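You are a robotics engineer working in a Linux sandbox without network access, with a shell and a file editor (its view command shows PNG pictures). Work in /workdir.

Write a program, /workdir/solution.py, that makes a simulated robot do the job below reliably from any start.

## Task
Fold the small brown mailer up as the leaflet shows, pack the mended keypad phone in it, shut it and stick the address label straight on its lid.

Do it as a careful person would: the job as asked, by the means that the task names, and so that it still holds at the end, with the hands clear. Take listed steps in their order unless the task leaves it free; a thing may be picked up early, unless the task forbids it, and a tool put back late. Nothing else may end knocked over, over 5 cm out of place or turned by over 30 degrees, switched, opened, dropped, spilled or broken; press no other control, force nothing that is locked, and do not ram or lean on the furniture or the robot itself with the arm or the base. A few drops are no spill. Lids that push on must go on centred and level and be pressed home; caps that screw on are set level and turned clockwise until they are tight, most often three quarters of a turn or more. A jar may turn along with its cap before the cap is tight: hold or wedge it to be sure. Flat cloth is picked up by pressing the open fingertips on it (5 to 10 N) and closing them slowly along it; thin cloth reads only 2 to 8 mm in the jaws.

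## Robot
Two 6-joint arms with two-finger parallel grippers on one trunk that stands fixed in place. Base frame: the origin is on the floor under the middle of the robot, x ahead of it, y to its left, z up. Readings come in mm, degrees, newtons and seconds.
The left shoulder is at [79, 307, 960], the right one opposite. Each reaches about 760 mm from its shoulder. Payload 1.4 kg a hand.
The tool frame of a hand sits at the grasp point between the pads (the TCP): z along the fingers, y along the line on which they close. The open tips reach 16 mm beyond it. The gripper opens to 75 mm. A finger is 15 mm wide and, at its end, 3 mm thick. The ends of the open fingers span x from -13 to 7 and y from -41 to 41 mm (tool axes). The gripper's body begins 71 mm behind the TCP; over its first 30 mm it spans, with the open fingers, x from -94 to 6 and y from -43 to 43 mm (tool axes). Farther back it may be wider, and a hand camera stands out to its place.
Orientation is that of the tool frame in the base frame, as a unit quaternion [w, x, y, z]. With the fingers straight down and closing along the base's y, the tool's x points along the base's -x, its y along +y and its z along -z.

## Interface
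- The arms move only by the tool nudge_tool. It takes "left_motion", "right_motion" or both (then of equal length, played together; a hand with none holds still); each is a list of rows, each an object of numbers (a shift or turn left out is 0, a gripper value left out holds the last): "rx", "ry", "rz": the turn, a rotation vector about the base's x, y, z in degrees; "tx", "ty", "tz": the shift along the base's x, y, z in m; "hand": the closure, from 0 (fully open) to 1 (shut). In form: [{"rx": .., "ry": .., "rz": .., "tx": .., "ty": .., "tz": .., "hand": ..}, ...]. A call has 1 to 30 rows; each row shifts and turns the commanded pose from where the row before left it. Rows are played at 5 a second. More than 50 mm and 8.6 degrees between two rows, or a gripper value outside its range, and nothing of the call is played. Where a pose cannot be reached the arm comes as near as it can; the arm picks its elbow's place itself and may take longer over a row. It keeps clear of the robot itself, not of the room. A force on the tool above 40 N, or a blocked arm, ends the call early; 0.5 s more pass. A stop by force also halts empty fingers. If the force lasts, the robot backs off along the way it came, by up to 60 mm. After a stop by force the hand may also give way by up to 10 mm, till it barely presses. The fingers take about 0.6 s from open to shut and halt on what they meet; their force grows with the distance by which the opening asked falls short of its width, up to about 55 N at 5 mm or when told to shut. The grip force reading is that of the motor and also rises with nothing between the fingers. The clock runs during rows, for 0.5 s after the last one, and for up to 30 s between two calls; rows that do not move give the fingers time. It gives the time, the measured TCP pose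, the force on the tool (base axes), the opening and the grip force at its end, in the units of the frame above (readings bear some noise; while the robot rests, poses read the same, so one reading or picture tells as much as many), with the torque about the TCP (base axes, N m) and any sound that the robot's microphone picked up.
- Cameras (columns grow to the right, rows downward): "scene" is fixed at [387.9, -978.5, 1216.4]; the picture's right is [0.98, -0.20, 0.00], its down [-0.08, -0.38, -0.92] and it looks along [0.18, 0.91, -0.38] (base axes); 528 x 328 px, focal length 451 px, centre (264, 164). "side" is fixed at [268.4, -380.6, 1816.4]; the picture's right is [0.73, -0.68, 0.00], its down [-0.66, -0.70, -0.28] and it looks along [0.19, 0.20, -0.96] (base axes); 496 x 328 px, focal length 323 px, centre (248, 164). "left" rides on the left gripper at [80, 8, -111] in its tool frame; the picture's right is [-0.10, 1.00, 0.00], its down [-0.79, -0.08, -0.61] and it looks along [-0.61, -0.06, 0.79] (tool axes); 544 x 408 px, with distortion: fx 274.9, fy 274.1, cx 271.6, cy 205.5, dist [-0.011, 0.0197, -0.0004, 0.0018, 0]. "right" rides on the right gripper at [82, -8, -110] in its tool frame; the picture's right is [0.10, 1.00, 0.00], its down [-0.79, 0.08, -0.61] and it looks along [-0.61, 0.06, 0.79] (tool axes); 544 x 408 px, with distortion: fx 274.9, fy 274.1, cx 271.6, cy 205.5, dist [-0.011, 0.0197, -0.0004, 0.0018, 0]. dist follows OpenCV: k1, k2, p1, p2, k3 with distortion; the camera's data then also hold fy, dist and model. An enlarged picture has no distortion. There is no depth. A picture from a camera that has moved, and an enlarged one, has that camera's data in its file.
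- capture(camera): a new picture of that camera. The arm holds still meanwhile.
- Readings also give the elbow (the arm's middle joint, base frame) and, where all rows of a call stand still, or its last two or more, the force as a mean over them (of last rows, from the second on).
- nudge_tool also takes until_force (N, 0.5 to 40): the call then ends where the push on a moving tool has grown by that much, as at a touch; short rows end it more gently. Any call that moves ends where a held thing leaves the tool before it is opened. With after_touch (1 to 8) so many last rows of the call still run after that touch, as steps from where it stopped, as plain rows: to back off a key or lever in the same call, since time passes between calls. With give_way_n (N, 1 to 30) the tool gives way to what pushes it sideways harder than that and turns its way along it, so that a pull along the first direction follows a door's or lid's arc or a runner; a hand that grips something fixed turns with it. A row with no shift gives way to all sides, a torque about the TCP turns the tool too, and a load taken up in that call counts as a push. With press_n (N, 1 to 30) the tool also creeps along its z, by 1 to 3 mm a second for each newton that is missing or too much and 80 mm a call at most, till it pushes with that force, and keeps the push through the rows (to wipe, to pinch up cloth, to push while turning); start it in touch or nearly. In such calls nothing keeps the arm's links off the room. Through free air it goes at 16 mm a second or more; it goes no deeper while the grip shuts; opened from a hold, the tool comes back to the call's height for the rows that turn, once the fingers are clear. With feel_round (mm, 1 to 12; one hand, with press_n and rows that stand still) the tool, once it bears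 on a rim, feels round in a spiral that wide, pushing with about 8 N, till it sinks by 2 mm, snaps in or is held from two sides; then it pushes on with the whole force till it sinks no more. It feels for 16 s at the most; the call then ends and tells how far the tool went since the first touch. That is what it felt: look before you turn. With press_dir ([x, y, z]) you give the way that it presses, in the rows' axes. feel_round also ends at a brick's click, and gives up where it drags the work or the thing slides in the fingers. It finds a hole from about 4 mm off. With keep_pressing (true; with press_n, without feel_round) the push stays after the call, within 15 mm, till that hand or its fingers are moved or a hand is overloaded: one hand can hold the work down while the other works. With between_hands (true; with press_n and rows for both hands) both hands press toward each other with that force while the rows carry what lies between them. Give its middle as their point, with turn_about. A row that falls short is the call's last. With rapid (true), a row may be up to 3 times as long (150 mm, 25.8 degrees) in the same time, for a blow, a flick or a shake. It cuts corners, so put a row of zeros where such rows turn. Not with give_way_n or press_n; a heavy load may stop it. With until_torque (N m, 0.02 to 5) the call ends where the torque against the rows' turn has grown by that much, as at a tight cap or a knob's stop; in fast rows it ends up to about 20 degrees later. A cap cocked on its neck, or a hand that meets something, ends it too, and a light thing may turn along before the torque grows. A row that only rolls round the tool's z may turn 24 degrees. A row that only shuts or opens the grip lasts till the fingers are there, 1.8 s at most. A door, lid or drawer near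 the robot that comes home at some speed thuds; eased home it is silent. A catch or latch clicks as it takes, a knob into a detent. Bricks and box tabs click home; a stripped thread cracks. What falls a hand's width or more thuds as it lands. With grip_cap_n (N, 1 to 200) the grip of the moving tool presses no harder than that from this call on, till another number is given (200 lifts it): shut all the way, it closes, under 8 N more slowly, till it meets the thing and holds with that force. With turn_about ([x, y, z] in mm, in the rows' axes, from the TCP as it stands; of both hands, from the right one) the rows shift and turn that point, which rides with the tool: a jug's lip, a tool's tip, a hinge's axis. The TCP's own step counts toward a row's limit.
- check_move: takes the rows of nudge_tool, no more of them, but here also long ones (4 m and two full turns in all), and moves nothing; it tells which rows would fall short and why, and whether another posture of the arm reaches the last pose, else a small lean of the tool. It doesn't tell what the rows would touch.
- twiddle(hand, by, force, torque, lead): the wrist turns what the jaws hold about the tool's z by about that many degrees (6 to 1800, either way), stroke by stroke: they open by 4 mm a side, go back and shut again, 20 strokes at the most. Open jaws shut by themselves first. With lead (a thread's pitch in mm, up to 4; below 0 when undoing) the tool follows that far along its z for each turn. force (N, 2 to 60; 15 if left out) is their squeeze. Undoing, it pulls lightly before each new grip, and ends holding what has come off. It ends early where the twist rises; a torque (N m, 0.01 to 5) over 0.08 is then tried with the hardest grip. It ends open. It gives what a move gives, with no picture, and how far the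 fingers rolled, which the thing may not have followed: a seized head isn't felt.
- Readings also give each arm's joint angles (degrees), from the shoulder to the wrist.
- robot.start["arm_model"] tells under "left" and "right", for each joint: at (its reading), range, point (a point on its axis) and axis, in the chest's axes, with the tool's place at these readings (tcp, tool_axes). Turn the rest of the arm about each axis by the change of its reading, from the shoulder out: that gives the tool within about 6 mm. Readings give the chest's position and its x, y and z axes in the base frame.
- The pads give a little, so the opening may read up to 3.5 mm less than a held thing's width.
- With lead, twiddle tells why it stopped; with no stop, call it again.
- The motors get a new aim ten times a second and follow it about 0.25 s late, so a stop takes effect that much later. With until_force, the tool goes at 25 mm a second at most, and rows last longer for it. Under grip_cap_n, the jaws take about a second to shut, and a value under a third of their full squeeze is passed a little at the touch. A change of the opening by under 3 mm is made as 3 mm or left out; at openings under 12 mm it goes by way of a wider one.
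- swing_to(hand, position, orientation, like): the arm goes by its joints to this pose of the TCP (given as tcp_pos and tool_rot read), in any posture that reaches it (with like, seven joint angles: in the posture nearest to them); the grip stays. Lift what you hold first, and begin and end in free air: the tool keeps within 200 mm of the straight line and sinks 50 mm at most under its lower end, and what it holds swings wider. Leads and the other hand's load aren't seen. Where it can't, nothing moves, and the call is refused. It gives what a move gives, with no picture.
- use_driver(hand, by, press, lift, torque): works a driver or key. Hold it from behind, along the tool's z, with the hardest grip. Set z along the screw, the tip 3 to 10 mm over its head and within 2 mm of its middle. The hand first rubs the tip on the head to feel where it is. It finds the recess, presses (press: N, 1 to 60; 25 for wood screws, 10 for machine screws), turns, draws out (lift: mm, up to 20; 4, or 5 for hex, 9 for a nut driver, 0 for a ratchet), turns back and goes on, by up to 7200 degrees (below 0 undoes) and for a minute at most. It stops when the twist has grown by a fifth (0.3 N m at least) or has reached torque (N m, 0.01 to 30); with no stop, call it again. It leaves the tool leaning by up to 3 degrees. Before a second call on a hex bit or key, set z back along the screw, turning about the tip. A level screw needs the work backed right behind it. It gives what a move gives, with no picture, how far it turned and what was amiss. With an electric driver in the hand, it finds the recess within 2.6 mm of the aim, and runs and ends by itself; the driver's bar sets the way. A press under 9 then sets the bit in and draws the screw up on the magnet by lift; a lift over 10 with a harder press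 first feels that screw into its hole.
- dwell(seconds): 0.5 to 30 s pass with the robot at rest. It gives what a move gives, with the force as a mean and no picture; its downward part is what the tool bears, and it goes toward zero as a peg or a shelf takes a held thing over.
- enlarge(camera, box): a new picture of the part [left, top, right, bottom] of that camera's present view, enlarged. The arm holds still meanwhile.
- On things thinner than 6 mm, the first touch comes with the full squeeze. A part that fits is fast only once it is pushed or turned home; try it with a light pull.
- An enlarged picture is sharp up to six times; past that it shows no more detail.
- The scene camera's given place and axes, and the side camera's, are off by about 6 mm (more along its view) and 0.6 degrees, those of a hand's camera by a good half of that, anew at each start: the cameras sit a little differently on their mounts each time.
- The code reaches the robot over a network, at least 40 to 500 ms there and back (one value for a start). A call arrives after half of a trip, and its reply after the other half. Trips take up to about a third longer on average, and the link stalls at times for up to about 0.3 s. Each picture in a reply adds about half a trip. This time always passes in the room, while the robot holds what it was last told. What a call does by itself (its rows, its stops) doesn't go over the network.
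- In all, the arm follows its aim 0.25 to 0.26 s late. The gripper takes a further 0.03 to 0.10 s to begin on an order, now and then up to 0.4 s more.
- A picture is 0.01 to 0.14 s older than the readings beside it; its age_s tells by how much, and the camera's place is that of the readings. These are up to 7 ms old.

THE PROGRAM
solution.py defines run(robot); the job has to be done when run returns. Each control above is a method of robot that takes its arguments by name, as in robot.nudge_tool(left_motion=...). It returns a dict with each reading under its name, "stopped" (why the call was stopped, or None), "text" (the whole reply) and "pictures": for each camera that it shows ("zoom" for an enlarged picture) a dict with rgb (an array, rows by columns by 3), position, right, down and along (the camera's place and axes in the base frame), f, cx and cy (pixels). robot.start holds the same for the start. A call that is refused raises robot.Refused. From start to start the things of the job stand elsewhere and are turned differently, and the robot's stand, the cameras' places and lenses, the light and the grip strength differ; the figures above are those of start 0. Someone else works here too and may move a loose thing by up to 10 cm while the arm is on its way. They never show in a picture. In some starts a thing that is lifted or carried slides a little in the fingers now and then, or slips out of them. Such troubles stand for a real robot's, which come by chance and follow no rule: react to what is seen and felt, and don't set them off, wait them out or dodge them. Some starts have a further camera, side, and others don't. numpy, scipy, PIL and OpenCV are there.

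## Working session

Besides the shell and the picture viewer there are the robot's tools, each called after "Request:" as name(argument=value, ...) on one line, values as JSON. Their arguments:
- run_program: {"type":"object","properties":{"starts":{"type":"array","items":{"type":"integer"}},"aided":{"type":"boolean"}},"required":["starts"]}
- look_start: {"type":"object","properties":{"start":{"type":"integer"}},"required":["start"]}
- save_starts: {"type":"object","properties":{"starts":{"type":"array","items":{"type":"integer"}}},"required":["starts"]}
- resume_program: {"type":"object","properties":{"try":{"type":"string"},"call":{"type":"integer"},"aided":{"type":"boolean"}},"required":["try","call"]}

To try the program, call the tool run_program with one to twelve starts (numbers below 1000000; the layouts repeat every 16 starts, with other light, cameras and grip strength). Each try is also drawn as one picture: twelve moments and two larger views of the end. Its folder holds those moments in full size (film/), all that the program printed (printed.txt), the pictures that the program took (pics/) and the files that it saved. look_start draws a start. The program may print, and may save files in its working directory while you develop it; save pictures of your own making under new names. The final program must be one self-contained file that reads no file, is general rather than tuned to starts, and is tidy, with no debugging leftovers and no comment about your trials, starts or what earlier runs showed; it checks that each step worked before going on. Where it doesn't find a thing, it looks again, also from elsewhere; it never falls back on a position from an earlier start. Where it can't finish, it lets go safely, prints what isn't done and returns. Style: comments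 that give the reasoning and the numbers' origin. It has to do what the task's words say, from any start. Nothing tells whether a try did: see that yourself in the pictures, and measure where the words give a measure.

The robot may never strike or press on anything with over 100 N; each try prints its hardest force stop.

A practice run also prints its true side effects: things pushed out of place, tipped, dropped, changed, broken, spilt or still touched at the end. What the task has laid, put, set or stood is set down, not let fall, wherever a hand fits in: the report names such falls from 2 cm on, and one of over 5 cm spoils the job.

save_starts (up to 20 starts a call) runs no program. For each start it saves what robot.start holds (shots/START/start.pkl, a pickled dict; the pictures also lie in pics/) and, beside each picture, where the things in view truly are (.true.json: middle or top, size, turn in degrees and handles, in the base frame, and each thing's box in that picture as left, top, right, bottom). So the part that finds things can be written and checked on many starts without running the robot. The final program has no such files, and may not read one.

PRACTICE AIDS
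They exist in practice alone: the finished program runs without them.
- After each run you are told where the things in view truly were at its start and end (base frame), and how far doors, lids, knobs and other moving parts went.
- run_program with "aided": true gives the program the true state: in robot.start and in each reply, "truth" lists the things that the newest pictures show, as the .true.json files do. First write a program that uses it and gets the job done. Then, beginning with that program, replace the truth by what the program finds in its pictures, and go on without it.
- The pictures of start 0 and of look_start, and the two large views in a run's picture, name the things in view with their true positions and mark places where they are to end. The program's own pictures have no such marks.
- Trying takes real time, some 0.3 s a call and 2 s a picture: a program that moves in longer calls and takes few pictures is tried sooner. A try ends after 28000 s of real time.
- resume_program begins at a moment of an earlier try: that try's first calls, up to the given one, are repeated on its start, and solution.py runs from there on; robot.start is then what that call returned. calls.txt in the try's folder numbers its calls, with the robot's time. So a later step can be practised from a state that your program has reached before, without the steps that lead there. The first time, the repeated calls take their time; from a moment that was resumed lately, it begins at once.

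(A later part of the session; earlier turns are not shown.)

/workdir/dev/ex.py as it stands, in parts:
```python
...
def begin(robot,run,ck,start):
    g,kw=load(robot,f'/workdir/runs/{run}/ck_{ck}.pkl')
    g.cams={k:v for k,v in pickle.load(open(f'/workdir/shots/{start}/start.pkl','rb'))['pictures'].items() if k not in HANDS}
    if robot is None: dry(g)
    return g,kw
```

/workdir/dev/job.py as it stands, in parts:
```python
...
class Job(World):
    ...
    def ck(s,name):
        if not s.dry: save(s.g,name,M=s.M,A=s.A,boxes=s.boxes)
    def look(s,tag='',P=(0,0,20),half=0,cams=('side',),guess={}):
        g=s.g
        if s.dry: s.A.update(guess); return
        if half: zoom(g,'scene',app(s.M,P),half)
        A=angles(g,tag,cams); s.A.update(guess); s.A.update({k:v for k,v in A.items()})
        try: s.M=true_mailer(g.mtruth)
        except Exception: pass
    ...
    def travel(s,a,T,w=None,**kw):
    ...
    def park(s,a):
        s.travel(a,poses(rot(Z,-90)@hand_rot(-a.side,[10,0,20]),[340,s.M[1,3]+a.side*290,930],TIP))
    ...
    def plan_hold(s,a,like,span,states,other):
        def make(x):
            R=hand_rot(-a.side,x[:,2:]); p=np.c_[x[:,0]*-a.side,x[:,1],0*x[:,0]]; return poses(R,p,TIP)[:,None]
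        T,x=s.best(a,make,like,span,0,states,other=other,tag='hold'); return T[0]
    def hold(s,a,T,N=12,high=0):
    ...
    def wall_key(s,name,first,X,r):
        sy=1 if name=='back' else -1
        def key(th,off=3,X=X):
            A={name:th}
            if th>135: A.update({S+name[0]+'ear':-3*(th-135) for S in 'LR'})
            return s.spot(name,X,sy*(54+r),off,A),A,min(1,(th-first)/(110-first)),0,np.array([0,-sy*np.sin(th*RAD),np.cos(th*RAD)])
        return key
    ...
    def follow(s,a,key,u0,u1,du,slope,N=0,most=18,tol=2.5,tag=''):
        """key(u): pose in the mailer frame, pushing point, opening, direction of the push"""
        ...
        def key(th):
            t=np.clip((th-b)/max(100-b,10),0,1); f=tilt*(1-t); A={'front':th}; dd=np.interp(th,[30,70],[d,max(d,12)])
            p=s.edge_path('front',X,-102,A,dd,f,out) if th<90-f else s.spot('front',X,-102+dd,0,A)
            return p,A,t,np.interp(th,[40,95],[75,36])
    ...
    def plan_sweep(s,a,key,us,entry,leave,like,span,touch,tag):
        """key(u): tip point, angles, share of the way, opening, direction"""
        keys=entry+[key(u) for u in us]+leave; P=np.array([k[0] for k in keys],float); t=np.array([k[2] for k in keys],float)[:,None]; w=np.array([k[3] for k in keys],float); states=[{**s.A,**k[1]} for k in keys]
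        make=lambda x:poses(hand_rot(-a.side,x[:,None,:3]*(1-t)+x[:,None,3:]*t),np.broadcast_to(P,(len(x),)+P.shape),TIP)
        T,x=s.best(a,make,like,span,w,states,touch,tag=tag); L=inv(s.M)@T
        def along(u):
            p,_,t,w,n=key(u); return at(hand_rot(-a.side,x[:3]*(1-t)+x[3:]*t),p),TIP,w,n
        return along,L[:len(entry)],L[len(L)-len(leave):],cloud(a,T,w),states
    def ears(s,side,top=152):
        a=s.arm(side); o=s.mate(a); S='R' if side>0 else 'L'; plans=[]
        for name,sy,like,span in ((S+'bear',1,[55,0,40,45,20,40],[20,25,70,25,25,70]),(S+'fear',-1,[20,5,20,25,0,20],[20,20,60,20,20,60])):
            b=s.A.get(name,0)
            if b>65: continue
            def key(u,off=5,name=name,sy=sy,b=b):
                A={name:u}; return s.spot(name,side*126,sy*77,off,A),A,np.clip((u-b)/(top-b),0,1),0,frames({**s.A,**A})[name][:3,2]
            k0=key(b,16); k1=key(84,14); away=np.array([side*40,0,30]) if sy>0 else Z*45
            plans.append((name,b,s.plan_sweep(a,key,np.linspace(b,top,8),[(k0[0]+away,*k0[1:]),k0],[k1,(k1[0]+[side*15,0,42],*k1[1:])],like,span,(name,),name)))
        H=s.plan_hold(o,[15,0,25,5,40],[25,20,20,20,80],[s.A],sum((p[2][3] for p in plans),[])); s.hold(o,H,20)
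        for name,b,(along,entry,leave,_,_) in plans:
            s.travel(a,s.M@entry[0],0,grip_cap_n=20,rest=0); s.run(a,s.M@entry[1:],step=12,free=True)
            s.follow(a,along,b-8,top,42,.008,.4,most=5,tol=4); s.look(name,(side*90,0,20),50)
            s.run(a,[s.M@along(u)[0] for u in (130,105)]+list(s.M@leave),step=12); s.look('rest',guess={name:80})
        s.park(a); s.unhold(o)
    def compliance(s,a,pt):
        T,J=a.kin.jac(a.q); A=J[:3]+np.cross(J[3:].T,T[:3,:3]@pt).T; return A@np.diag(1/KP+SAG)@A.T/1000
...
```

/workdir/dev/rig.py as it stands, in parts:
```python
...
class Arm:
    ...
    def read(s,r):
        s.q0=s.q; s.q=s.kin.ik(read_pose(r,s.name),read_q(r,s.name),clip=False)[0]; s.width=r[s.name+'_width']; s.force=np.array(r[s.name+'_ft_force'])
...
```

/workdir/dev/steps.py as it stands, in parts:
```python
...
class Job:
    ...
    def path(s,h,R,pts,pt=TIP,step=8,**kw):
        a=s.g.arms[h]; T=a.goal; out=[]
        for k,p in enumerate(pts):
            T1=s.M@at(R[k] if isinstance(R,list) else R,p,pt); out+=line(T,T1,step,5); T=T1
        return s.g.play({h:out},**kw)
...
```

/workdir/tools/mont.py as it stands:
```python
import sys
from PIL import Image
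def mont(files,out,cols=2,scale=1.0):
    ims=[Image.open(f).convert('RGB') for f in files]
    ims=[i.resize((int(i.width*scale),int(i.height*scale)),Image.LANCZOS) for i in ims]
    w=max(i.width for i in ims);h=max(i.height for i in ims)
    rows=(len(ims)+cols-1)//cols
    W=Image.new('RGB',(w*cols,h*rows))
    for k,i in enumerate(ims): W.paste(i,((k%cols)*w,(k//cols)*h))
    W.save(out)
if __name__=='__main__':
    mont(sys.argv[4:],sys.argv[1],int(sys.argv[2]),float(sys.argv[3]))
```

```bash
cd /workdir; cat dev/base.py dev/blank.py dev/card.py dev/ex.py dev/geo.py dev/plan.py tools/dry.sh tools/last.sh
```

```text
import numpy as np, cv2, time, pickle
from scipy.spatial.transform import Rotation as Rot
np.set_printoptions(precision=1,suppress=True,linewidth=200)
HANDS=('left','right')
def rot(axis,deg):
    a=np.asarray(axis,float); return cv2.Rodrigues(a/np.linalg.norm(a)*np.radians(deg))[0]
def rv2R(v): return cv2.Rodrigues(np.asarray(v,float))[0]
def R2rv(R): return Rot.from_matrix(R).as_rotvec()
def pose(R=None,p=(0,0,0)):
    T=np.eye(4); T[:3,3]=p
    if R is not None: T[:3,:3]=R
    return T
def inv(T): return pose(T[:3,:3].T,-T[:3,:3].T@T[:3,3])
def app(T,P): return np.asarray(P,float)@T[:3,:3].T+T[:3,3]
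def q2R(q): return Rot.from_quat([q[1],q[2],q[3],q[0]]).as_matrix()
def read_pose(r,h): return pose(q2R(r[h+'_tool_rot']),r[h+'_tcp_pos'])
def diff(A,B): return np.r_[A[:3,3]-B[:3,3],R2rv(A[:3,:3]@B[:3,:3].T)]
def pd(d): return np.r_[d[:3],np.degrees(d[3:])]
DOWN=np.diag([-1.,1,-1])
IDX=[0,1,3,4,5,6]
class Kin:
    def __init__(s,m):
        s.at=np.radians(m['at'])[IDX]; s.lim=np.radians(m['range'])[IDX]
        s.pt=np.array(m['point'])[IDX]+[0,0,960]; s.ax=np.array(m['axis'])[IDX]; s.ax/=np.linalg.norm(s.ax,axis=1)[:,None]
        s.T0=pose(Rot.from_matrix(np.array(m['tool_axes']).T).as_matrix(),np.array(m['tcp'])+[0,0,960])
    def chain(s,q):
        R=np.eye(3);p=np.zeros(3);pts=np.empty((6,3));axs=np.empty((6,3));Ts=[]
        for i in range(6):
            pts[i]=R@s.pt[i]+p;axs[i]=R@s.ax[i]
            R=R@rv2R(s.ax[i]*(q[i]-s.at[i])); p=pts[i]-R@s.pt[i]; Ts.append(pose(R,p))
        return Ts[-1]@s.T0,pts,axs,Ts
    def fk(s,q): return s.chain(q)[0]
    def jac(s,q):
        T,pts,axs,_=s.chain(q); return T,np.vstack([np.cross(axs,T[:3,3]-pts).T,axs.T])
    def ik(s,T,q,iters=40,clip=True):
        W=np.array([1,1,1,200,200,200.]); q=np.array(q,float)
        for _ in range(iters):
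            Tq,J=s.jac(q); e=diff(T,Tq)*W
            if np.abs(e).max()<0.01: break
            J=J*W[:,None]; dq=np.linalg.solve(J.T@J+np.eye(6)*10,J.T@e)
            q=q+dq*min(1,0.4/np.abs(dq).max())
            if clip: q=np.clip(q,s.lim[:,0],s.lim[:,1])
        return q,np.linalg.norm(diff(T,s.fk(q))*W)
def read_q(r,h): return np.radians(r[h+'_joint angles'])[IDX]
def tool(z,x=None,y=None):
    z=np.array(z,float); z/=np.linalg.norm(z)
    if x is not None:
        x=np.array(x,float); x-=z*(x@z); x/=np.linalg.norm(x); y=np.cross(z,x)
    else:
        y=np.array(y,float); y-=z*(y@z); y/=np.linalg.norm(y); x=np.cross(y,z)
    return np.stack([x,y,z],1)
def campose(c): return pose(Rot.from_matrix(np.stack([c['right'],c['down'],c['along']],1)).as_matrix(),c['position'])
def project(c,T,P):
    d=app(inv(T),P); x=d[...,0]/d[...,2]; y=d[...,1]/d[...,2]
    if 'dist' in c:
        k1,k2,p1,p2,k3=c['dist']; r2=np.minimum(x*x+y*y,3); k=1+k1*r2+k2*r2*r2+k3*r2**3
        x,y=x*k+2*p1*x*y+p2*(r2+2*x*x), y*k+p1*(r2+2*y*y)+2*p2*x*y
    return np.stack([c['f']*x+c['cx'],c.get('fy',c['f'])*y+c['cy']],-1),d[...,2]
from base import *
from scipy.optimize import least_squares
# right half of the outline, from the front notch to the tuck flap's middle
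HALF=[(0,-91.1),(5.6,-92.6),(9.6,-96.6),(11.1,-102),(90.8,-102),(90.8,-100),(114,-98.4),(140,-84.4),(140,-60.5),(137,-57.3),
      (137,-55.1),(142,-55.1),(142,-51.6),(194.3,-48.5),(194.3,-38),(196.4,-36.5),(196.4,-20.5),(194.3,-19),(194.3,19),(196.4,20.5),(196.4,36.5),(194.3,38),(194.3,48.5),(142,51.6),(142,55.1),(137,55.1),
      (137,57.3),(140,60.5),(140,84.4),(114,98.4),(90.8,100),(90.8,101.5),(83,101.5),(83,105.5),(89,106.8),(100,113.9),(109.6,126.3),(116.4,139.3),(121,149.3),(121,186.5),(82.4,200.2),(82.4,206.3),(77.5,206.3),(77.5,228.5),(75.2,235.8),(70.8,242),(64.6,246.2),(57.5,248.4),(0,248.4)]
OUT=np.array(HALF+[(-x,y) for x,y in HALF[-2:0:-1]])
def samples(poly,step=4,closed=True):
    P=[];N=[]
    for a,b in zip(poly,np.roll(poly,-1,0)):
        L=np.linalg.norm(b-a)
        if L<5: continue
        t=(b-a)/L; n=max(1,int(L/step))
        for k in range(n): P.append(a+(b-a)*(k+.5)/n);N.append([t[1],-t[0]])
    return np.array(P),np.array(N)
def brown(rgb):
    f=rgb.astype(np.float32)+4
    return np.log(f[...,0]/f[...,2])
def bil(img,uv):
    return cv2.remap(img,uv[...,0].astype(np.float32),uv[...,1].astype(np.float32),cv2.INTER_LINEAR,borderMode=cv2.BORDER_REPLICATE)
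def fit_cam(c,Tc,off=0.5,ret=False,outline=None):
    """Tc: camera pose in the blank frame (top face z=0)"""
    P,N=samples(OUT if outline is None else outline); P3=np.c_[P,0*P[:,0]]; Q3=np.c_[P+N,0*P[:,0]]; T3=np.c_[P+N[:,::-1]*[-1,1],0*P[:,0]]
    rgb=c['rgb'].astype(np.float32); H,W=rgb.shape[:2]
    B=cv2.GaussianBlur(brown(c['rgb']),(0,0),0.7); lum=cv2.GaussianBlur(rgb.mean(2),(0,0),1)
    dark=cv2.morphologyEx((rgb.max(2)<60).astype(np.uint8),cv2.MORPH_OPEN,np.ones((5,5))); dark=cv2.dilate(dark,np.ones((9,9))).astype(np.float32)
    D=cv2.GaussianBlur(rgb[...,0]-rgb[...,2],(0,0),0.6)
    for rng_ in (40,25,12,6,4,3,3):
        uv,z=project(c,Tc,P3); t=project(c,Tc,T3)[0]-uv; t/=np.linalg.norm(t,axis=1)[:,None]; n=t[:,::-1]*[1,-1]
        n*=np.sign(((project(c,Tc,Q3)[0]-uv)*n).sum(1))[:,None]
        ok=(z>20)&(uv[:,0]>4)&(uv[:,0]<W-4)&(uv[:,1]>4)&(uv[:,1]<H-4)
        s=np.arange(-rng_-1,rng_+1.01,0.25); pts=uv[:,None]+s[None,:,None]*n[:,None]-off
        pr=bil(D,pts); g=(pr[:,:-8]-pr[:,8:]); g=g*(bil(dark,pts)[:,4:-4]<0.5); sm=s[4:-4]
        k=g.argmax(1); gm=g.max(1); w=np.clip(g-0.6*gm[:,None],0,None)*(np.abs(sm[None]-sm[k][:,None])<2.5); d=(w*sm).sum(1)/(w.sum(1)+1e-9)
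        ok&=(gm>12)&(bil(dark,(uv+d[:,None]*n)[None])[0]<0.1)
        tgt=uv+d[:,None]*n
        def res(x): return ((project(c,Tc@pose(rv2R(x[3:]/200),x[:3]),P3[ok])[0]-tgt[ok])*n[ok]).sum(1)
        r=least_squares(res,np.zeros(6),loss='cauchy',f_scale=max(0.4,rng_/8))
        Tc=Tc@pose(rv2R(r.x[3:]/200),r.x[:3])
    e=res(r.x*0)
    fit_cam.info=r.jac.T@r.jac
    if ret: return Tc,P[ok],N[ok],e,np.abs(((project(c,Tc,Q3)[0]-uv)*n).sum(1))[ok]
    return Tc,np.median(np.abs(e)),ok.sum()
from rig import *
# name: parent, point on the crease, outward direction when flat, outline (flat coordinates)
def _panels():
    P={'base':(None,None,None,[(-93,-54),(93,-54),(93,54),(-93,54)]),
       'front':('base',(0,-54),(0,-1),[(-90.8,-54),(-90.8,-102),(-11,-102),(-8,-94),(0,-91),(8,-94),(11,-102),(90.8,-102),(90.8,-54)]),
       'back':('base',(0,54),(0,1),[(90.8,54),(90.8,101.7),(-90.8,101.7),(-90.8,54)]),
       'lid':('back',(0,102),(0,1),[(82.4,102),(82.4,206.5),(-82.4,206.5),(-82.4,102)]),
       'tuck':('lid',(0,207),(0,1),[(77.5,207),(77.5,228.5),(75.2,235.8),(70.8,242),(64.6,246.2),(57.5,248.4),(-57.5,248.4),(-64.6,246.2),(-70.8,242),(-75.2,235.8),(-77.5,228.5),(-77.5,207)])}
    ear=[(90,57.3),(137,57.3),(140,60.5),(140,84.4),(114,98.4),(90,100)]
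    half={'fear':('front',90,[(x,-y) for x,y in ear[::-1]]),'bear':('back',90,ear),
          'out':('base',93,[(93,-55.1),(141,-55.1),(141,55.1),(93,55.1)]),
          'top':('out',141,[(141,-51.6),(148,-51.3),(148,51.3),(141,51.6)]),
          'in':('top',148,[(148,-51.3),(194.3,-48.5),(194.3,-38),(196.4,-36.5),(196.4,-20.5),(194.3,-19),(194.3,19),(196.4,20.5),(196.4,36.5),(194.3,38),(194.3,48.5),(148,51.3)]),
          'wing':('lid',82,[(82,105.5),(89,106.8),(100,113.9),(109.6,126.3),(116.4,139.3),(121,149.3),(121,186.5),(82,200.2)])}
    for S,s in (('R',1),('L',-1)):
        for n,(par,x,poly) in half.items(): P[S+n]=(S+par if par in half else par,(s*x,0),(s,0),[(s*a,b) for a,b in poly[::s]])
    return {n:(a,b,c,np.array(d,float)) for n,(a,b,c,d) in P.items()}
PANELS=_panels(); CREASES=[n for n in PANELS if n!='base']
def frames(A):
    """flat coordinates -> mailer frame (top face of the base z=0), per panel"""
    T={}
    for n,(par,p,o,_) in PANELS.items():
        if par is None: R=rot([1,0,0],A.get('tilt',0)); c=np.array([0,-54,-3.]); T[n]=pose(R,c-R@c); continue
        R=rot([o[1],-o[0],0],A.get(n,0)); c=np.array([*p,-1.5]); T[n]=T[par]@pose(R,c-R@c)
    return T
def poly_dist(poly,p):
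    a=poly[None]; e=np.roll(poly,-1,0)[None]-a; d=p[:,None]-a
    t=np.clip((d*e).sum(2)/(e*e).sum(2),0,1); D=np.linalg.norm(d-t[...,None]*e,axis=2).min(1)
    cr=((a[...,1]>p[:,None,1])!=(a[...,1]+e[...,1]>p[:,None,1]))&(d[...,0]<e[...,0]*d[...,1]/np.where(e[...,1]==0,1,e[...,1]))
    return np.where(cr.sum(1)%2==1,0,D)
def card_gap(B,A,skip=()):
    """B: spheres in the mailer frame; per panel clearance"""
    out={}
    for n,T in frames(A).items():
        if n in skip: continue
        p=app(inv(T),B[:,:3]); out[n]=(np.hypot(poly_dist(PANELS[n][3],p[:,:2]),np.maximum(np.abs(p[:,2]+1.5)-1.5,0))-B[:,3]).min()
    return out
from geo import *
import os
def begin(robot,run,ck,start):
    g,kw=load(robot,f'/workdir/runs/{run}/ck_{ck}.pkl')
    g.cams={k:v for k,v in pickle.load(open(f'/workdir/shots/{start}/start.pkl','rb'))['pictures'].items() if k not in HANDS}
    if robot is None: dry(g)
    return g,kw
from rig import *
def hand_spheres(w=75):
    S=[]
    for sy in (-1,1):
        for z in (13,5,-5,-17,-30,-44,-60):
            th=3+(16-z)*0.2; x0=-13-max(0,4-z)*1.05 if z<10 else -5
            for x in np.linspace(6-th/2,x0+th/2,int(max(2,(6-x0)/max(th,8)+1))): S.append([x,sy*(w/2+th/2),z,th/2+1])
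    for x in (-80,-56,-32,-8):
        for y in (-36,-12,12,36): S.append([x,y,-82,15])
    for z in (-110,-135,-160,-185): S.append([-44,0,z,31])
    for x in (0,20,40,60): S.append([x,0,-113,7])
    S.append([88,0,-120,24])
    return np.array(S)
def body(a,q,w):
    T,pts,axs,_=a.kin.chain(q); S=hand_spheres(w); out=[np.c_[app(T,S[:,:3]),S[:,3]]]
    c=app(T,[-44,0,-169]); d=pts[4]-c; d-=T[:3,2]*(d@T[:3,2]); d/=np.linalg.norm(d)
    out.append([[*(c+d*50),33],[*(c+d*70),33],[*pts[3],42],[*((pts[3]+pts[4])/2),35]])
    out.append([[*(pts[3]+(pts[2]-pts[3])*t),40] for t in (.2,.4,.6,.8,1)])
    return np.vstack(out)
def gap(A,B): 
    D=np.linalg.norm(A[:,None,:3]-B[None,:,:3],axis=2)-A[:,None,3]-B[None,:,3]; i,j=np.unravel_index(D.argmin(),D.shape); return D[i,j],i,j
def reach(a,T):
    best=None
    for q0 in (np.radians([-35*a.side,20,100,60,90,0]),a.q):
        q,e=a.kin.ik(T,q0,iters=60)
        m=np.min(np.minimum(q-a.kin.lim[:,0],a.kin.lim[:,1]-q))/RAD-e
        if best is None or m>best[1]: best=(q,m)
        if e<1: break
    return best
class Dry:
    """stands in for the robot: reports reach and clearance only"""
    class Refused(Exception): pass
def dry(g):
    def call(name,**kw):
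        g.calls+=1
        if name=='nudge_tool':
            for a in g.arms.values(): a.q=a.qg.copy(); a.width=75*(1-a.grip); a.force=np.zeros(3)
            d,i,j=gap(*[body(a,a.q,a.width) for a in g.arms.values()])
            m=[np.min(np.minimum(a.q-a.kin.lim[:,0],a.kin.lim[:,1]-a.q))/RAD for a in g.arms.values()]
            if d<25 or min(m)<6: log('  dry #%d gap %.0f (%d,%d) margins %.0f %.0f'%(g.calls,d,i,j,*m),g.left.q/RAD,g.right.q/RAD)
        return dict(g.last,pictures={k:None for k in('left','right','side','scene','zoom')},truth=[],stopped=None)
    g.call=call
    for a in g.arms.values(): a.learn=lambda:0
def body_gap(B):
    return np.min(np.hypot(np.maximum(B[:,0]-170,0),np.maximum(B[:,2]-852,0))-B[:,3])
def quality(a,Ts,w=75,other=None):
    m=99
    for T in Ts:
        q,e=reach(a,T); B=body(a,q,w); m=min(m,e,body_gap(B))
        if other is not None: m=min(m,gap(B,other)[0]-8)
        if m<-5: break
    return m
from card import *
def hold_rot(side,lean,back,spin):
    """side +1: right hand. lean: body towards own side; back: body towards the robot; spin 0: camera towards the robot, 90: camera outwards"""
    return rot([1,0,0],back)@rot([0,1,0],side*lean)@rot([0,0,1],side*spin)@tool([0,0,-1],x=[0,-1,0])
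def rate(a,M,items,w=0,other=None,tipskip=14):
    """items: (tool pose in mailer frame, angles, panels to skip)"""
    out=dict(reach=99,body=99,card=99,other=99,table=99); worst=None
    for T,A,skip in items:
        q,e=reach(a,M@T); out['reach']=min(out['reach'],e)
        if e<-3: break
        B=body(a,q,w); out['body']=min(out['body'],body_gap(B))
        if other is not None: out['other']=min(out['other'],gap(B,other)[0])
        Bm=np.c_[app(inv(M),B[:,:3]),B[:,3]]; loc=app(inv(T),Bm[:,:3]); Bm=Bm[loc[:,2]<16-tipskip]
        out['table']=min(out['table'],(Bm[:,2]-Bm[:,3]+3).min())
        c=card_gap(Bm,A,skip); n=min(c,key=c.get)
        if c[n]<out['card']: out['card']=c[n]; worst=n
    return {k:int(v) for k,v in out.items()},worst
from ex import *
Z=np.array([0,0,1.])
def shift(T,d): return pose(T[:3,:3],T[:3,3]+d)
def poses(R,p,pt):
    R=np.asarray(R); p=np.asarray(p,float)-(R@np.asarray(pt,float)[...,None])[...,0]
    T=np.zeros(p.shape[:-1]+(4,4)); T[...,:3,:3]=R; T[...,:3,3]=p; T[...,3,3]=1; return T
FRONT=tool([0,0,-1],x=[0,-1,0])
def hand_rot(side,lbs):
    lbs=np.asarray(lbs,float); e=lbs.reshape(-1,3)[:,[1,0,2]]*[1,side,side]
    return (Rot.from_euler('XYZ',e,degrees=True).as_matrix()@FRONT).reshape(lbs.shape[:-1]+(3,3))
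WRIST=np.array([-44,0,-166.3])
def ik_many(a,T):
    """joint angles, margin to the limits in degrees, and the points of elbow and J4"""
    s=a.side; R=T[...,:3,:3]; W=R@WRIST+T[...,:3,3]-[60,300*s,960]
    phi=np.arctan2(W[...,1],W[...,0]); u=np.stack([np.cos(phi),np.sin(phi),0*phi],-1); v=np.cross(Z,u)
    z=R[...,2]; x=R[...,0]; q5=np.arccos(np.clip(-s*(z*v).sum(-1),-1,1)); p=np.arctan2((z*u).sum(-1),z[...,2])%(2*np.pi)
    n=u*np.cos(p)[...,None]-Z*np.sin(p)[...,None]; e=u*np.sin(p)[...,None]+Z*np.cos(p)[...,None]
    q6=np.arctan2(-(x*np.cross(-s*z,n)*-1).sum(-1),(x*n).sum(-1))
    J4=W-74*e; r=(J4*u).sum(-1)-20; h=J4[...,2]; c=(r*r+h*h-264**2-252.2**2)/(2*264*252.2); b=np.arccos(np.clip(c,-1,1))
    q2=np.arctan2(r,h)-np.arctan2(252.2*np.sin(b),264+252.2*np.cos(b)); q3=b+13.76*RAD
    q=np.stack([-s*phi,q2,q3,p-q2-q3,q5,q6],-1)
    m=np.minimum(q-a.kin.lim[:,0],a.kin.lim[:,1]-q).min(-1)/RAD; m=np.minimum(m,(516.2-np.hypot(r,h))/2)
    O=np.array([60,300*s,960.]); elbow=O+u*(20+264*np.sin(q2))[...,None]+Z*264*np.cos(q2)[...,None]
    return q,m,elbow,J4+O,W+O,n
def _hand():
    S=[]
    for sy in (-1,1):
        for z in (13,5,-5,-17,-30,-44,-60):
            th=3+(16-z)*0.2; x0=-13-max(0,4-z)*1.05 if z<10 else -5
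            for x in np.linspace(6-th/2,x0+th/2,int(max(2,(6-x0)/max(th,8)+1))): S.append([x,sy*th/2,z,th/2+1,sy,0 if z>-10 else 3])
    for x in (-80,-56,-32,-8):
        for y in (-30,-10,10,30): S.append([x,y,-85,15,0,6])
    for z in (-110,-135,-160,-185): S.append([-44,0,z,31,0,10])
    for x in (0,20,40,60): S.append([x,0,-113,7,0,12])
    S.append([88,0,-120,22,0,8])
    return np.array(S)
HAND=_hand(); FINGER=np.r_[HAND[:,4]!=0,[False]*8]; RADII=np.r_[HAND[:,3],33,33,42,40,40,40,40,40]; NEED=np.r_[HAND[:,5],[12]*8]
def shape(a,T,w):
    q,m,elbow,J4,W,n=ik_many(a,T); L=HAND[:,:3]+np.asarray(w,float)[...,None,None]/2*HAND[:,4:5]*[0,1,0]
    P=L@np.swapaxes(T[...,:3,:3],-1,-2)+T[...,None,:3,3]
    arm=[W-n*45,W-n*70]+[J4+(elbow-J4)*t for t in (0,.2,.4,.6,.8,1)]
    return np.concatenate([P,np.stack(arm,-2)],-2),m
def _field(poly):
    lo=poly.min(0)-70; n=np.ceil(poly.max(0)+70-lo).astype(int)
    G=np.stack(np.meshgrid(np.arange(n[0]),np.arange(n[1]),indexing='ij'),-1).reshape(-1,2)+lo
    return lo,poly_dist(poly,G).reshape(n).astype(np.float32)
FIELD={n:_field(p[3]) for n,p in PANELS.items()}
def panel_gap(P,F,n):
    p=app(inv(F),P); lo,D=FIELD[n]; ij=np.clip(np.rint(p[...,:2]-lo).astype(int),0,np.array(D.shape)-1)
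    return np.hypot(D[ij[...,0],ij[...,1]],np.maximum(np.abs(p[...,2]+1.5)-1.5,0))
def box_gap(P,B,half): return np.linalg.norm(np.maximum(np.abs(app(inv(B),P))-half,0),axis=-1)
class World:
    def __init__(s,M): s.M=M; s.A={}; s.boxes={'trunk':(pose(None,[0,0,426]),np.array([168,900,426]))}
    def room(s,a,T,w,states,touch=(),other=None,why=False):
        """T: [N,K] poses in the base frame; spare clearance per candidate"""
        P,m=shape(a,T,w); r=RADII+NEED; out={'reach':(m-6).min(-1)*1.5}
        for n,(B,half) in s.boxes.items(): out[n]=(box_gap(P,B,half)-r-4).min((-1,-2))
        out['table']=(P[...,2]-TABLE-r)[...,NEED>0].min((-1,-2))
        for k,A in enumerate(states):
            for n,F in frames(A).items():
                if abs(F[2,2]-1)<1e-3 and abs(F[2,3])<3: continue
                d=panel_gap(P[:,k%P.shape[1]],s.M@F,n)-r
                d=(np.where(NEED==0,99,d+12*FINGER) if n in touch else np.where(NEED==0,d+8,d)).min(-1); out[n]=np.minimum(out.get(n,99),d)
        if other is not None:
            tree=other; out['other']=np.min([t.query(P[...,::1,:],distance_upper_bound=150)[0]-rr-RADII-14 for t,rr in tree],0).min((-1,-2))
        if why: return {k:int(min(v[0],99)) for k,v in sorted(out.items(),key=lambda kv:kv[1][0])[:3]}
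        return np.min(list(out.values()),0)
    def best(s,a,make,like,span,w,states,touch=(),other=None,tag='',enough=10,pull=6):
        like=np.array(like,float); span=np.array(span,float); rng=np.random.default_rng(0); X=like[None]; V=np.array([-1e9]); U=rng.uniform(-1,1,(200,len(like))); U[0]=0; keep=U[:0]
        for it in range(5):
            U=np.vstack([keep,U]); V=np.minimum(s.room(a,s.M@make(like+U*span),w,states,touch,other),enough)-pull*np.sqrt((U**2).mean(1))
            o=np.argsort(-V)[:10]; keep=U[o]
            if V[o[0]]>=enough: break
            U=np.clip(np.repeat(keep,8,0)+rng.normal(0,.25*.7**it,(80,len(like))),-1,1)*(span>0)
        x=like+keep[0]*span; T=s.M@make(x[None]); y=s.room(a,T,w,states,touch,other,True)
        log('  plan',tag,a.name,np.rint(x).astype(int),y); s.spare=min(y.values()); s.worst=min(y,key=y.get)
        assert s.spare>-15 and y.get('reach',0)>-6,y
        return T[0],x
from scipy.spatial import cKDTree
def cloud(a,T,w):
    P=shape(a,np.asarray(T),w)[0].reshape(-1,len(RADII),3)
    return [(cKDTree(P[:,(RADII>lo)&(RADII<=hi)].reshape(-1,3)),hi) for lo,hi in ((0,5),(5,10),(10,15),(15,22),(22,33),(33,42))]
#!/bin/bash
mkdir -p /tmp/dry; cd /tmp/dry; rm -f log.txt; touch log.txt; python3 -c "
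import sys; sys.path.insert(0,'/workdir'); import solution; solution.run(None)"; grep -E "${1:-!!|dry}" log.txt | head -${2:-30}
#!/bin/bash
# usage: last.sh [pattern] [cols] [scale]
cd /workdir; D=$(ls -d runs/* | tail -1); echo $D; cat $D/log.txt; tail -5 $D/printed.txt
[ -n "$1" ] && python3 tools/mont.py view/a.png ${2:-3} ${3:-1} $(ls $D/pics/*$1.png | grep -v '/000_')
exit 0
```

```bash
cd /workdir; tools/last.sh zoom 3 0.8 | grep -v plan
```

```text
runs/037_start10
   [seesaw #174] ([411.0, 31.0, 766.0], -72.0, 27) Lin=20 front=26 | seen 12
   [propped #178] ([415.0, 26.0, 773.0], -73.0, 15) Lin=20 front=32 | seen 12
  hold [-21.7  17.9   1.6] [-1.7 -2.1 24.3] [  0.3   0.9 -20.4]
   [held #182] ([423.0, 28.0, 741.0], -77.0, 0) Lbear=5 Lin=20 Lwing=4 Rout=1 back=42 front=32 | seen 12
  note#185 the right forearm leant on something, up to 4 N
  follow  53>32(3.0N e13 p19 f5.3) 53>43(5.2N e5 p20 f5.3) 70>70(6.7N e-2 p23 f5.9)
   [broken #186] ([423.0, 28.0, 741.0], -76.0, 0) Lbear=3 Lin=20 Lwing=-1 back=82 front=32 lid=-4 | seen 12
  hold [-37.3 -31.6   0.9] [-3.  -2.  23.2] [  1.2   0.6 -19.6]
   [held #192] ([421.0, 22.0, 741.0], -79.0, 0) Lbear=1 Lin=20 Lwing=1 Rout=1 back=42 front=32 | seen 12
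  follow  54>42(1.1N e9 p15 f0.8) 54>47(3.3N e6 p15 f2.4) 70>64(5.4N e3 p16 f4.6) 86>98(6.9N e-12 p9 f3.7) 102>113(5.4N e-10 p6 f2.1) 118>127(3.9N e-8 p2 f1.1) 130>128(2.4N e1 p2 f1.4)
   [130 #200] ([422.0, 22.0, 741.0], -80.0, 0) Lin=20 back=131 front=32 | seen 12
== checkpoint back130 call 200 t 292.9
   [steep #202] ([422.0, 22.0, 741.0], -80.0, 0) Lin=20 back=131 front=32 | seen 12
   [unheld #205] ([408.0, 16.0, 741.0], -75.0, 0) Lin=20 back=113 front=32 | seen 12
  follow  141>139(4.2N e3 p3 f3.3) 152>150(6.3N e4 p6 f6.0) 154>152(7.5N e4 p7 f7.3) 154>152(8.6N e4 p7 f8.7) 154>152(9.7N e4 p7 f9.4) 154>152(10.7N e4 p7 f9.8) 154>153(11.8N e3 p9 f11.3) 154>152(12.7N e4 p8 f11.7)
   [top #215] ([407.0, 16.0, 741.0], -75.0, 0) Lbear=-10 Lin=20 back=140 front=32 lid=-6 tuck=-1 | seen 12
   [dwelt #217] ([407.0, 16.0, 741.0], -75.0, 0) Lbear=-11 Lin=20 back=141 front=32 lid=-6 tuck=-1 | seen 12
   [rest #219] ([397.0, 11.0, 742.0], -72.0, 0) Lin=20 back=83 front=32 tuck=-1 | seen 12
   [ #222] ([397.0, 11.0, 742.0], -72.0, 0) Lin=20 Rin=23 | seen 11
== checkpoint back call 222 t 329.4
  hold [17.8 12.7 -1.7] [-2.1  2.6 25.1] [  0.2  -0.2 -19.6]
  follow  47>40(1.2N e7 p11 f-1.3) 62>74(3.3N e-9 p3 f0.5) 77>80(2.4N e-2 p3 f0.6) 92>92(2.7N e-1 p1 f0.7) 107>109(3.2N e-1 p1 f1.4) 122>118(3.5N e2 p3 f2.4) 135>129(4.7N e3 p5 f-0.1)
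   [135 #235] ([397.0, 11.0, 741.0], -72.0, 0) Rin=23 back=83 front=132 | seen 12
  follow  145>134(8.2N e5 p7 f6.8) 145>138(10.2N e3 p7 f7.3) 154>142(14.5N e6 p8 f12.2) 154>149(16.8N e2 p8 f14.8)
   [top #242] ([397.0, 11.0, 741.0], -72.0, 0) Lfear=-72 Rfear=-68 Rin=23 back=83 front=158 | seen 12
   [rest #244] ([397.0, 11.0, 741.0], -72.0, 0) Lfear=-40 Rfear=-38 back=83 front=94 | seen 12
   [end #251] ([395.0, 12.0, 741.0], -72.0, 0) Lfear=-40 Lin=20 Rfear=-38 Rin=23 | seen 11
== checkpoint walls call 251 t 374.8
```

View /workdir/view/a.png

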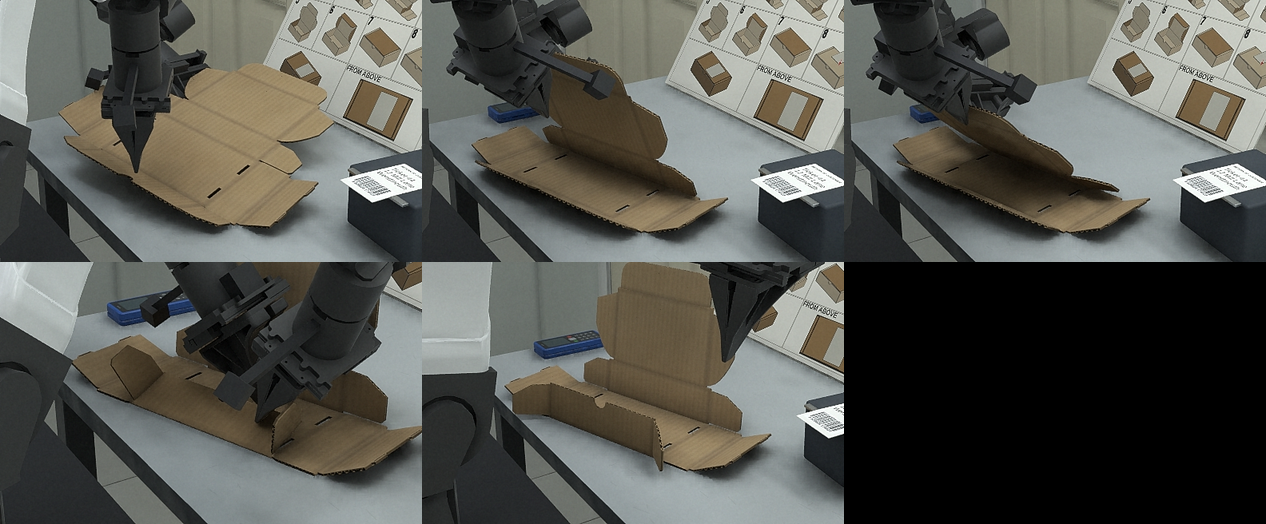

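```bash
cd /workdir; python3 - <<'E'
import re
p='dev/job.py'; t=open(p).read()
t=t.replace("""    def ears(s,side,top=152):""","""    def plan_nudge(s,a,name):
        side=-a.side; b=s.A[name]-14; key=s.wall_key(name,b,side*62,38 if name=='front' else 42); k=key(b,10); away=[side*25,0,45] if name=='front' else [side*70,5,15]
        like,span=([25,15,10,25,15,10],[20,20,60,20,20,60]) if name=='front' else ([45,-15,20,45,-15,20],[20,20,60,20,20,60])
        return name,b,s.plan_sweep(a,key,np.linspace(b,95,3),[(k[0]+away,*k[1:]),k],[k,(k[0]+away,*k[1:])],like,span,(name,'lid','Rbear','Lbear','Rfear','Lfear'),'nudge')
    def nudge(s,a,name,b,plan):
        along,entry,leave,_,_=plan
        s.travel(a,s.M@entry[0],0,grip_cap_n=20,rest=0); s.run(a,s.M@entry[1:],step=12,free=True)
        s.follow(a,along,b,96,20,.05,.5,most=4,tol=2); s.look('nudge')
        s.run(a,s.M@leave,step=8); s.look('rest')
    def ears(s,side,top=152,nudge=False):""")
t=t.replace("""        H=s.plan_hold(o,[15,0,25,5,40],[25,20,20,20,80],[s.A],sum((p[2][3] for p in plans),[])); s.hold(o,H,20)
        for name,b""","""        A0=dict(s.A); s.A.update({S+'bear':80,S+'fear':80}); more=[s.plan_nudge(a,n) for n in ('front','back')[:2*nudge]]; s.A=A0
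        H=s.plan_hold(o,[15,0,25,5,40],[25,20,20,20,80],[s.A],sum((p[2][3] for p in plans+more),[])); s.hold(o,H,20)
        for name,b""")
t=t.replace("""guess={name:80})
        s.park(a)""","""guess={name:80})
        for p in more: s.nudge(a,*p)
        s.park(a)""")
open(p,'w').write(t)
E
cat > solution.py <<'E'
import sys; sys.path.insert(0,'/workdir/dev')
from job import *
def run(robot):
    g,kw=begin(robot,'037_start10','walls',10); j=Job(g,**kw); j.A['Rbear']=0; log(j.A)
    j.ears(1); j.park(g.left); j.ears(-1,nudge=True); j.park(g.right); j.look('end',(0,0,40),80,cams=('side','left','right')); j.ck('ears')
E
tools/dry.sh 'plan|!!|room|aim|\{'
```

```text
{'Rin': 23, 'Lin': 20, 'Rtop': 0, 'Ltop': 0, 'Rfear': -38, 'Lfear': -40, 'Rout': 0, 'Lout': 0, 'Rbear': 0, 'Lbear': 0, 'front': 94, 'Lwing': 0, 'back': 83, 'lid': 0, 'Rwing': 0, 'tuck': -1}
  plan Rbear right [39 23 33 45 40 74] {'Rin': 3, 'Rwing': 3, 'feeder': 5}
  plan Rfear right [21 18 11 33 -1 80] {'front': 6, 'tuck': 6, 'Rwing': 7}
  plan hold left [24  0 34 13 78] {'other': 11, 'front': 16, 'Lin': 18}
  plan Lbear left [51 13 33 44 25 78] {'Lwing': 10, 'Lin': 14, 'table': 18}
  plan Lfear left [13  6 75 44 -6 79] {'front': 8, 'Lwing': 12, 'lid': 13}
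  plan nudge left [26  8 -9 20 11 15] {'trunk': 13, 'front': 19, 'Lfear': 21}
  plan nudge left [ 30 -35  23  52 -15  -9] {'Lwing': 1, 'lid': 2, 'reach': 5}
  plan hold right [25 -2 25 17 63] {'tuck': 10, 'other': 11, 'front': 13}
```

Request:
resume_program(try="037_start10", call=251, aided=true)

```text
start 10: the program ran to its end; ended at 496 s after 73 calls; force stops 3, the hardest at 50 N; side effects: none; picture: runs/038_start10/film.png
truly, at the start (base frame, mm): small brown mailer middle [401.0, 29.0, 741.0], turned -82.0 degrees; mended keypad phone middle [525.0, 246.0, 748.0], turned -43.0 degrees; small brown mailer inside top [405.0, 29.0, 743.0], turned -82.0 degrees; address label middle [524.0, -251.0, 815.0], turned -97.0 degrees; small brown mailer left inner wall middle [376.0, 199.0, 741.0], turned to 0.0 degrees (shut 90.0, open 0.0); small brown mailer left wall top middle [380.0, 172.0, 741.0], turned to 0.0 degrees (shut 90.0, open 0.0); label feeder middle [562.0, -256.0, 777.0], turned -97.0 degrees; small brown mailer left front ear middle [309.0, 130.0, 741.0], turned to -0.0 degrees (shut 90.0, open 0.0); small brown mailer left outer wall middle [384.0, 145.0, 741.0], turned to 0.0 degrees (shut 90.0, open 0.0); small brown mailer right inner wall middle [425.0, -141.0, 741.0], turned to 0.0 degrees (shut 90.0, open 0.0); small brown mailer right front ear middle [341.0, -94.0, 741.0], turned to -0.0 degrees (shut 90.0, open 0.0); small brown mailer right wall top middle [421.0, -115.0, 741.0], turned to 0.0 degrees (shut 90.0, open 0.0); small brown mailer left back ear middle [461.0, 151.0, 741.0], turned to 0.0 degrees (shut 90.0, open 0.0)
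truly, at the end (base frame, mm): small brown mailer middle [435.0, 71.0, 741.0], turned -92.0 degrees; mended keypad phone middle [448.0, 310.0, 748.0], turned 0.0 degrees; small brown mailer inside top [439.0, 71.0, 743.0], turned -92.0 degrees; address label middle [524.0, -251.0, 815.0], turned -97.0 degrees; small brown mailer left inner wall middle [441.0, 241.0, 750.0], turned to 20.1 degrees (shut 90.0, open 0.0); small brown mailer left wall top middle [440.0, 216.0, 742.0], turned to 1.2 degrees (shut 90.0, open 0.0); small brown mailer left back ear middle [500.0, 165.0, 773.0], turned to 76.7 degrees (shut 90.0, open 0.0); small brown mailer left outer wall middle [439.0, 189.0, 742.0], turned to 0.1 degrees (shut 90.0, open 0.0); small brown mailer left lid wing middle [580.0, 166.0, 793.0], turned to -1.5 degrees (shut 90.0, open 0.0); small brown mailer left front ear middle [384.0, 186.0, 764.0], turned to 4.3 degrees (shut 90.0, open 0.0); small brown mailer back wall middle [510.0, 69.0, 754.0], turned to 31.8 degrees (shut 90.0, open 0.0); small brown mailer lid middle [576.0, 67.0, 793.0], turned to -1.8 degrees (shut 90.0, open 0.0); small brown mailer front wall middle [378.0, 73.0, 765.0], turned to 82.7 degrees (shut 90.0, open 0.0); small brown mailer tuck flap middle [639.0, 65.0, 829.0], turned to -1.0 degrees (shut 90.0, open 0.0); small brown mailer right inner wall middle [430.0, -98.0, 752.0], turned to 23.8 degrees (shut 90.0, open 0.0); small brown mailer right front ear middle [377.0, -40.0, 764.0], turned to 4.0 degrees (shut 90.0, open 0.0)
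truly, parts that move: small brown mailer left inner wall turns from 90 (shut) to 0 (open) degrees: 0 at the start, 0 to 20.3 on the way, 20.1 at the end; small brown mailer left wall top turns from 90 (shut) to 0 (open) degrees: 0 at the start, 0 to 1.5 on the way, 1.2 at the end; small brown mailer left front ear turns from 90 (shut) to 0 (open) degrees: -0 at the start, -72.8 to 23.4 on the way, 4.3 at the end; small brown mailer left outer wall turns from 90 (shut) to 0 (open) degrees: 0 at the start, -0.1 to 1.4 on the way, 0.1 at the end; small brown mailer right inner wall turns from 90 (shut) to 0 (open) degrees: 0 at the start, 0 to 23.9 on the way, 23.8 at the end; small brown mailer right front ear turns from 90 (shut) to 0 (open) degrees: -0 at the start, -68.4 to 19.5 on the way, 4 at the end; small brown mailer right wall top turns from 90 (shut) to 0 (open) degrees: 0 at the start, 0 to 5.4 on the way, 1.2 at the end; small brown mailer left back ear turns from 90 (shut) to 0 (open) degrees: 0 at the start, -11 to 149 on the way, 76.7 at the end
```

```bash
cd /workdir; tools/last.sh zoom 3 0.8 | grep -v plan
```

```text
runs/038_start10
{'Rin': 23, 'Lin': 20, 'Rtop': 0, 'Ltop': 0, 'Rfear': -38, 'Lfear': -40, 'Rout': 0, 'Lout': 0, 'Rbear': 0, 'Lbear': 0, 'front': 94, 'Lwing': 0, 'back': 83, 'lid': 0, 'Rwing': 0, 'tuck': -1}
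  hold [-24.8  -3.4  -1.6] [-2.6  1.3 23.9] [ -0.2   0.1 -18.2]
  note#257 stops so far: 1, the hardest at 40 N | stopped in row 4 (left hand): the force on the tool passed its limit at 40 N (the readings are from after the stop); the commanded pose is now the measured one
  follow  34>0(0.7N e20 p14 f-0.0)
   [Rbear #259] ([395.0, 13.0, 741.0], -71.0, 0) Lfear=-40 Rbear=4 Rin=23 back=83 front=94 | seen 12
   [rest #261] ([365.0, 52.0, 741.0], -74.0, 0) Lfear=-40 Rbear=13 Rfear=-38 Rin=23 Rwing=5 back=83 front=94 | seen 12
  follow  -4>1(0.7N e-5 p7 f-0.1) 38>19(0.3N e9 p10 f1.3) 80>33(2.3N e23 p16 f8.1) 80>94(4.4N e-8 p8 f2.1) 122>97(2.8N e12 p9 f7.0) 152>97(4.9N e22 p23 f7.8) 152>97(5.0N e22 p23 f7.9) 152>97(5.0N e22 p23 f8.0) 152>97(5.0N e22 p23 f8.0) 152>97(5.0N e22 p23 f7.9) 152>97(5.0N e22 p23 f7.9)
   [Rfear #276] ([381.0, 90.0, 742.0], -72.0, 0) Lfear=-40 Rbear=13 Rfear=12 Rin=23 Rtop=1 Rwing=5 back=81 front=100 | seen 12
  note#277 right hand out of reach, approached as far as the arm can: row 12 (row 12: the arm would meet the other arm; short by 4.0 mm and 0.0 degrees) | stops so far: 1, the hardest at 40 N
   [rest #278] ([385.0, 97.0, 741.0], -67.0, 0) Lfear=-40 Rbear=13 Rfear=4 Rin=23 Rtop=1 Rwing=5 back=80 front=95 | seen 12
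  hold [18.1 -4.4 -6.3] [-3.2 -3.3 26.1] [  0.1  -0.1 -13.7]
  follow  34>36(0.7N e-2 p5 f0.9) 76>76(0.6N e1 p6 f3.0) 118>119(1.4N e-1 p5 f0.8) 152>156(1.4N e-4 p10 f2.7)
   [Lbear #292] ([386.0, 98.0, 741.0], -68.0, 0) Lbear=149 Lfear=-40 Lin=20 Rbear=13 Rfear=4 back=71 front=94 | seen 12
   [rest #294] ([386.0, 98.0, 741.0], -68.0, 0) Lbear=76 Lfear=-40 Lin=20 Rbear=13 Rfear=4 back=71 front=94 | seen 12
  follow  -6>-7(0.7N e-0 p10 f0.1) 36>10(1.0N e12 p13 f1.6) 78>53(3.2N e7 p18 f13.7) 120>122(5.0N e-4 p19 f13.2) 152>190(3.7N e-20 p12 f1.7)
   [Lfear #303] ([414.0, 79.0, 741.0], -71.0, 0) Lbear=76 Lfear=23 Lin=20 Rbear=13 Rfear=4 Rtop=1 back=71 front=96 | seen 12
   [rest #305] ([432.0, 79.0, 741.0], -81.0, 0) Lbear=76 Lfear=4 Lin=20 Ltop=1 Rbear=13 Rfear=4 Rtop=1 back=71 front=94 | seen 12
  follow  96>111(1.2N e-12 p12 f-0.0)
   [nudge #309] ([432.0, 79.0, 741.0], -81.0, 0) Lbear=76 Lfear=4 Lin=20 Ltop=1 Rbear=13 Rfear=4 Rtop=1 back=71 front=106 | seen 12
   [rest #311] ([432.0, 79.0, 741.0], -81.0, 0) Lbear=76 Lfear=4 Lin=20 Ltop=1 Rbear=13 Rfear=4 Rtop=1 back=71 front=82 | seen 12
  !! travel left {'reach': -53, 'Lwing': -10, 'lid': 8}
  !! left short by 111
  !! left short by 107
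  !! left short by 183
  note#314 stops so far: 2, the hardest at 50 N | stopped in row 6 (left hand): the force on the tool passed its limit at 50 N (the readings are from after the stop); the commanded pose is now the measured one
  follow  86>46(1.5N e29 p45 f-0.7)
   [nudge #315] ([433.0, 79.0, 741.0], -83.0, 0) Lbear=76 Lin=20 Ltop=1 Lwing=-7 Rbear=13 Rfear=4 Rtop=1 back=18 front=82 lid=-3 | seen 12
  !! left short by 106
   [rest #317] ([435.0, 71.0, 741.0], -92.0, 0) Lbear=76 Lfear=4 Lin=20 Ltop=1 Lwing=-1 Rbear=13 Rfear=4 Rtop=1 back=31 front=82 | seen 12
  !! travel left {'reach': -61, 'Lbear': 23, 'Lwing': 38}
  !! left short by 385
  note#318 stops so far: 3, the hardest at 50 N | stopped in row 10 (left hand): the force on the tool passed its limit at 48 N (the readings are from after the stop); the commanded pose is now the measured one
   [end #324] ([435.0, 71.0, 741.0], -92.0, 0) Lbear=76 Lfear=4 Lin=20 Ltop=1 Lwing=-1 Rfear=4 Rin=23 back=31 front=82 lid=-1 tuck=-1 | seen 12
== checkpoint ears call 324 t 495.7
```

View /workdir/view/a.png

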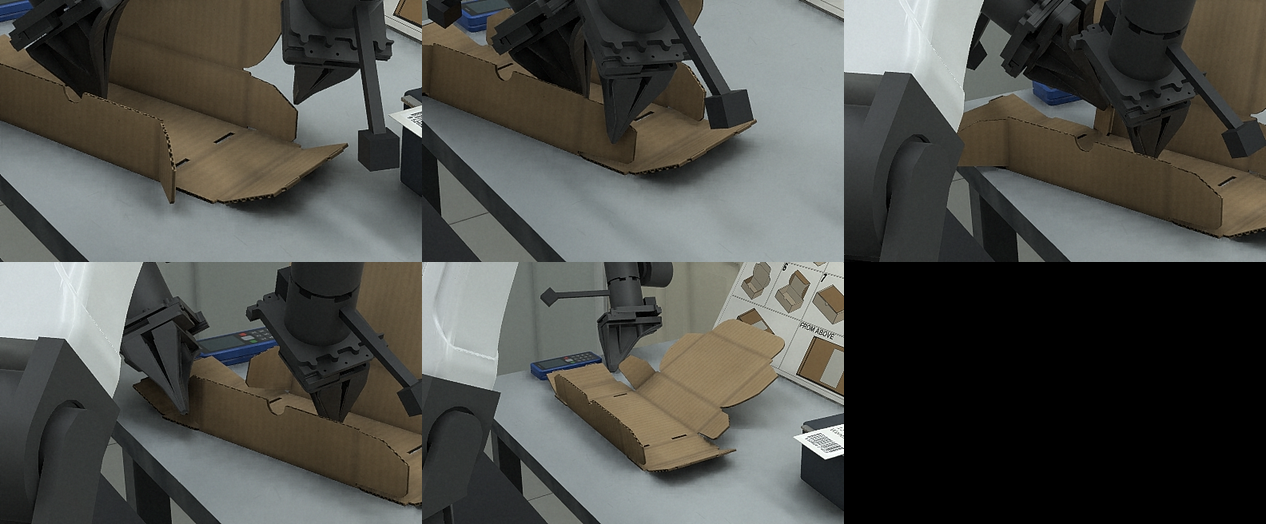

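```bash
cd /workdir; ls -la --time-style=full-iso runs/037_start10/log.txt runs/038_start10/log.txt; sed -n '250,262p' runs/038_start10/calls.txt | cut -c1-400; ls runs/038_start10 runs/038_start10/film
```

```text
-rw-r--r-- 1 agent agent 3077 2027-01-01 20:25:08.310160860 +0000 runs/037_start10/log.txt
-rw-r--r-- 1 agent agent 4307 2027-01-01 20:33:58.791492391 +0000 runs/038_start10/log.txt
250 375.2 s capture
251 375.4 s capture
252 379.3 s nudge_tool
253 380.7 s nudge_tool
254 382.6 s nudge_tool
255 385.3 s nudge_tool
256 387.1 s nudge_tool
257 388.5 s nudge_tool
258 388.6 s enlarge
259 388.8 s capture
260 393.1 s nudge_tool
261 393.2 s capture
262 396.4 s nudge_tool
runs/038_start10:
calls.txt
ck_ears.pkl
film
film.png
log.txt
pics
printed.txt
solution.py

runs/038_start10/film:
00_244s.png
01_258s.png
02_273s.png
03_303s.png
04_321s.png
05_338s.png
06_362s.png
07_383s.png
08_403s.png
09_452s.png
10_478s.png
11_496s.png
```

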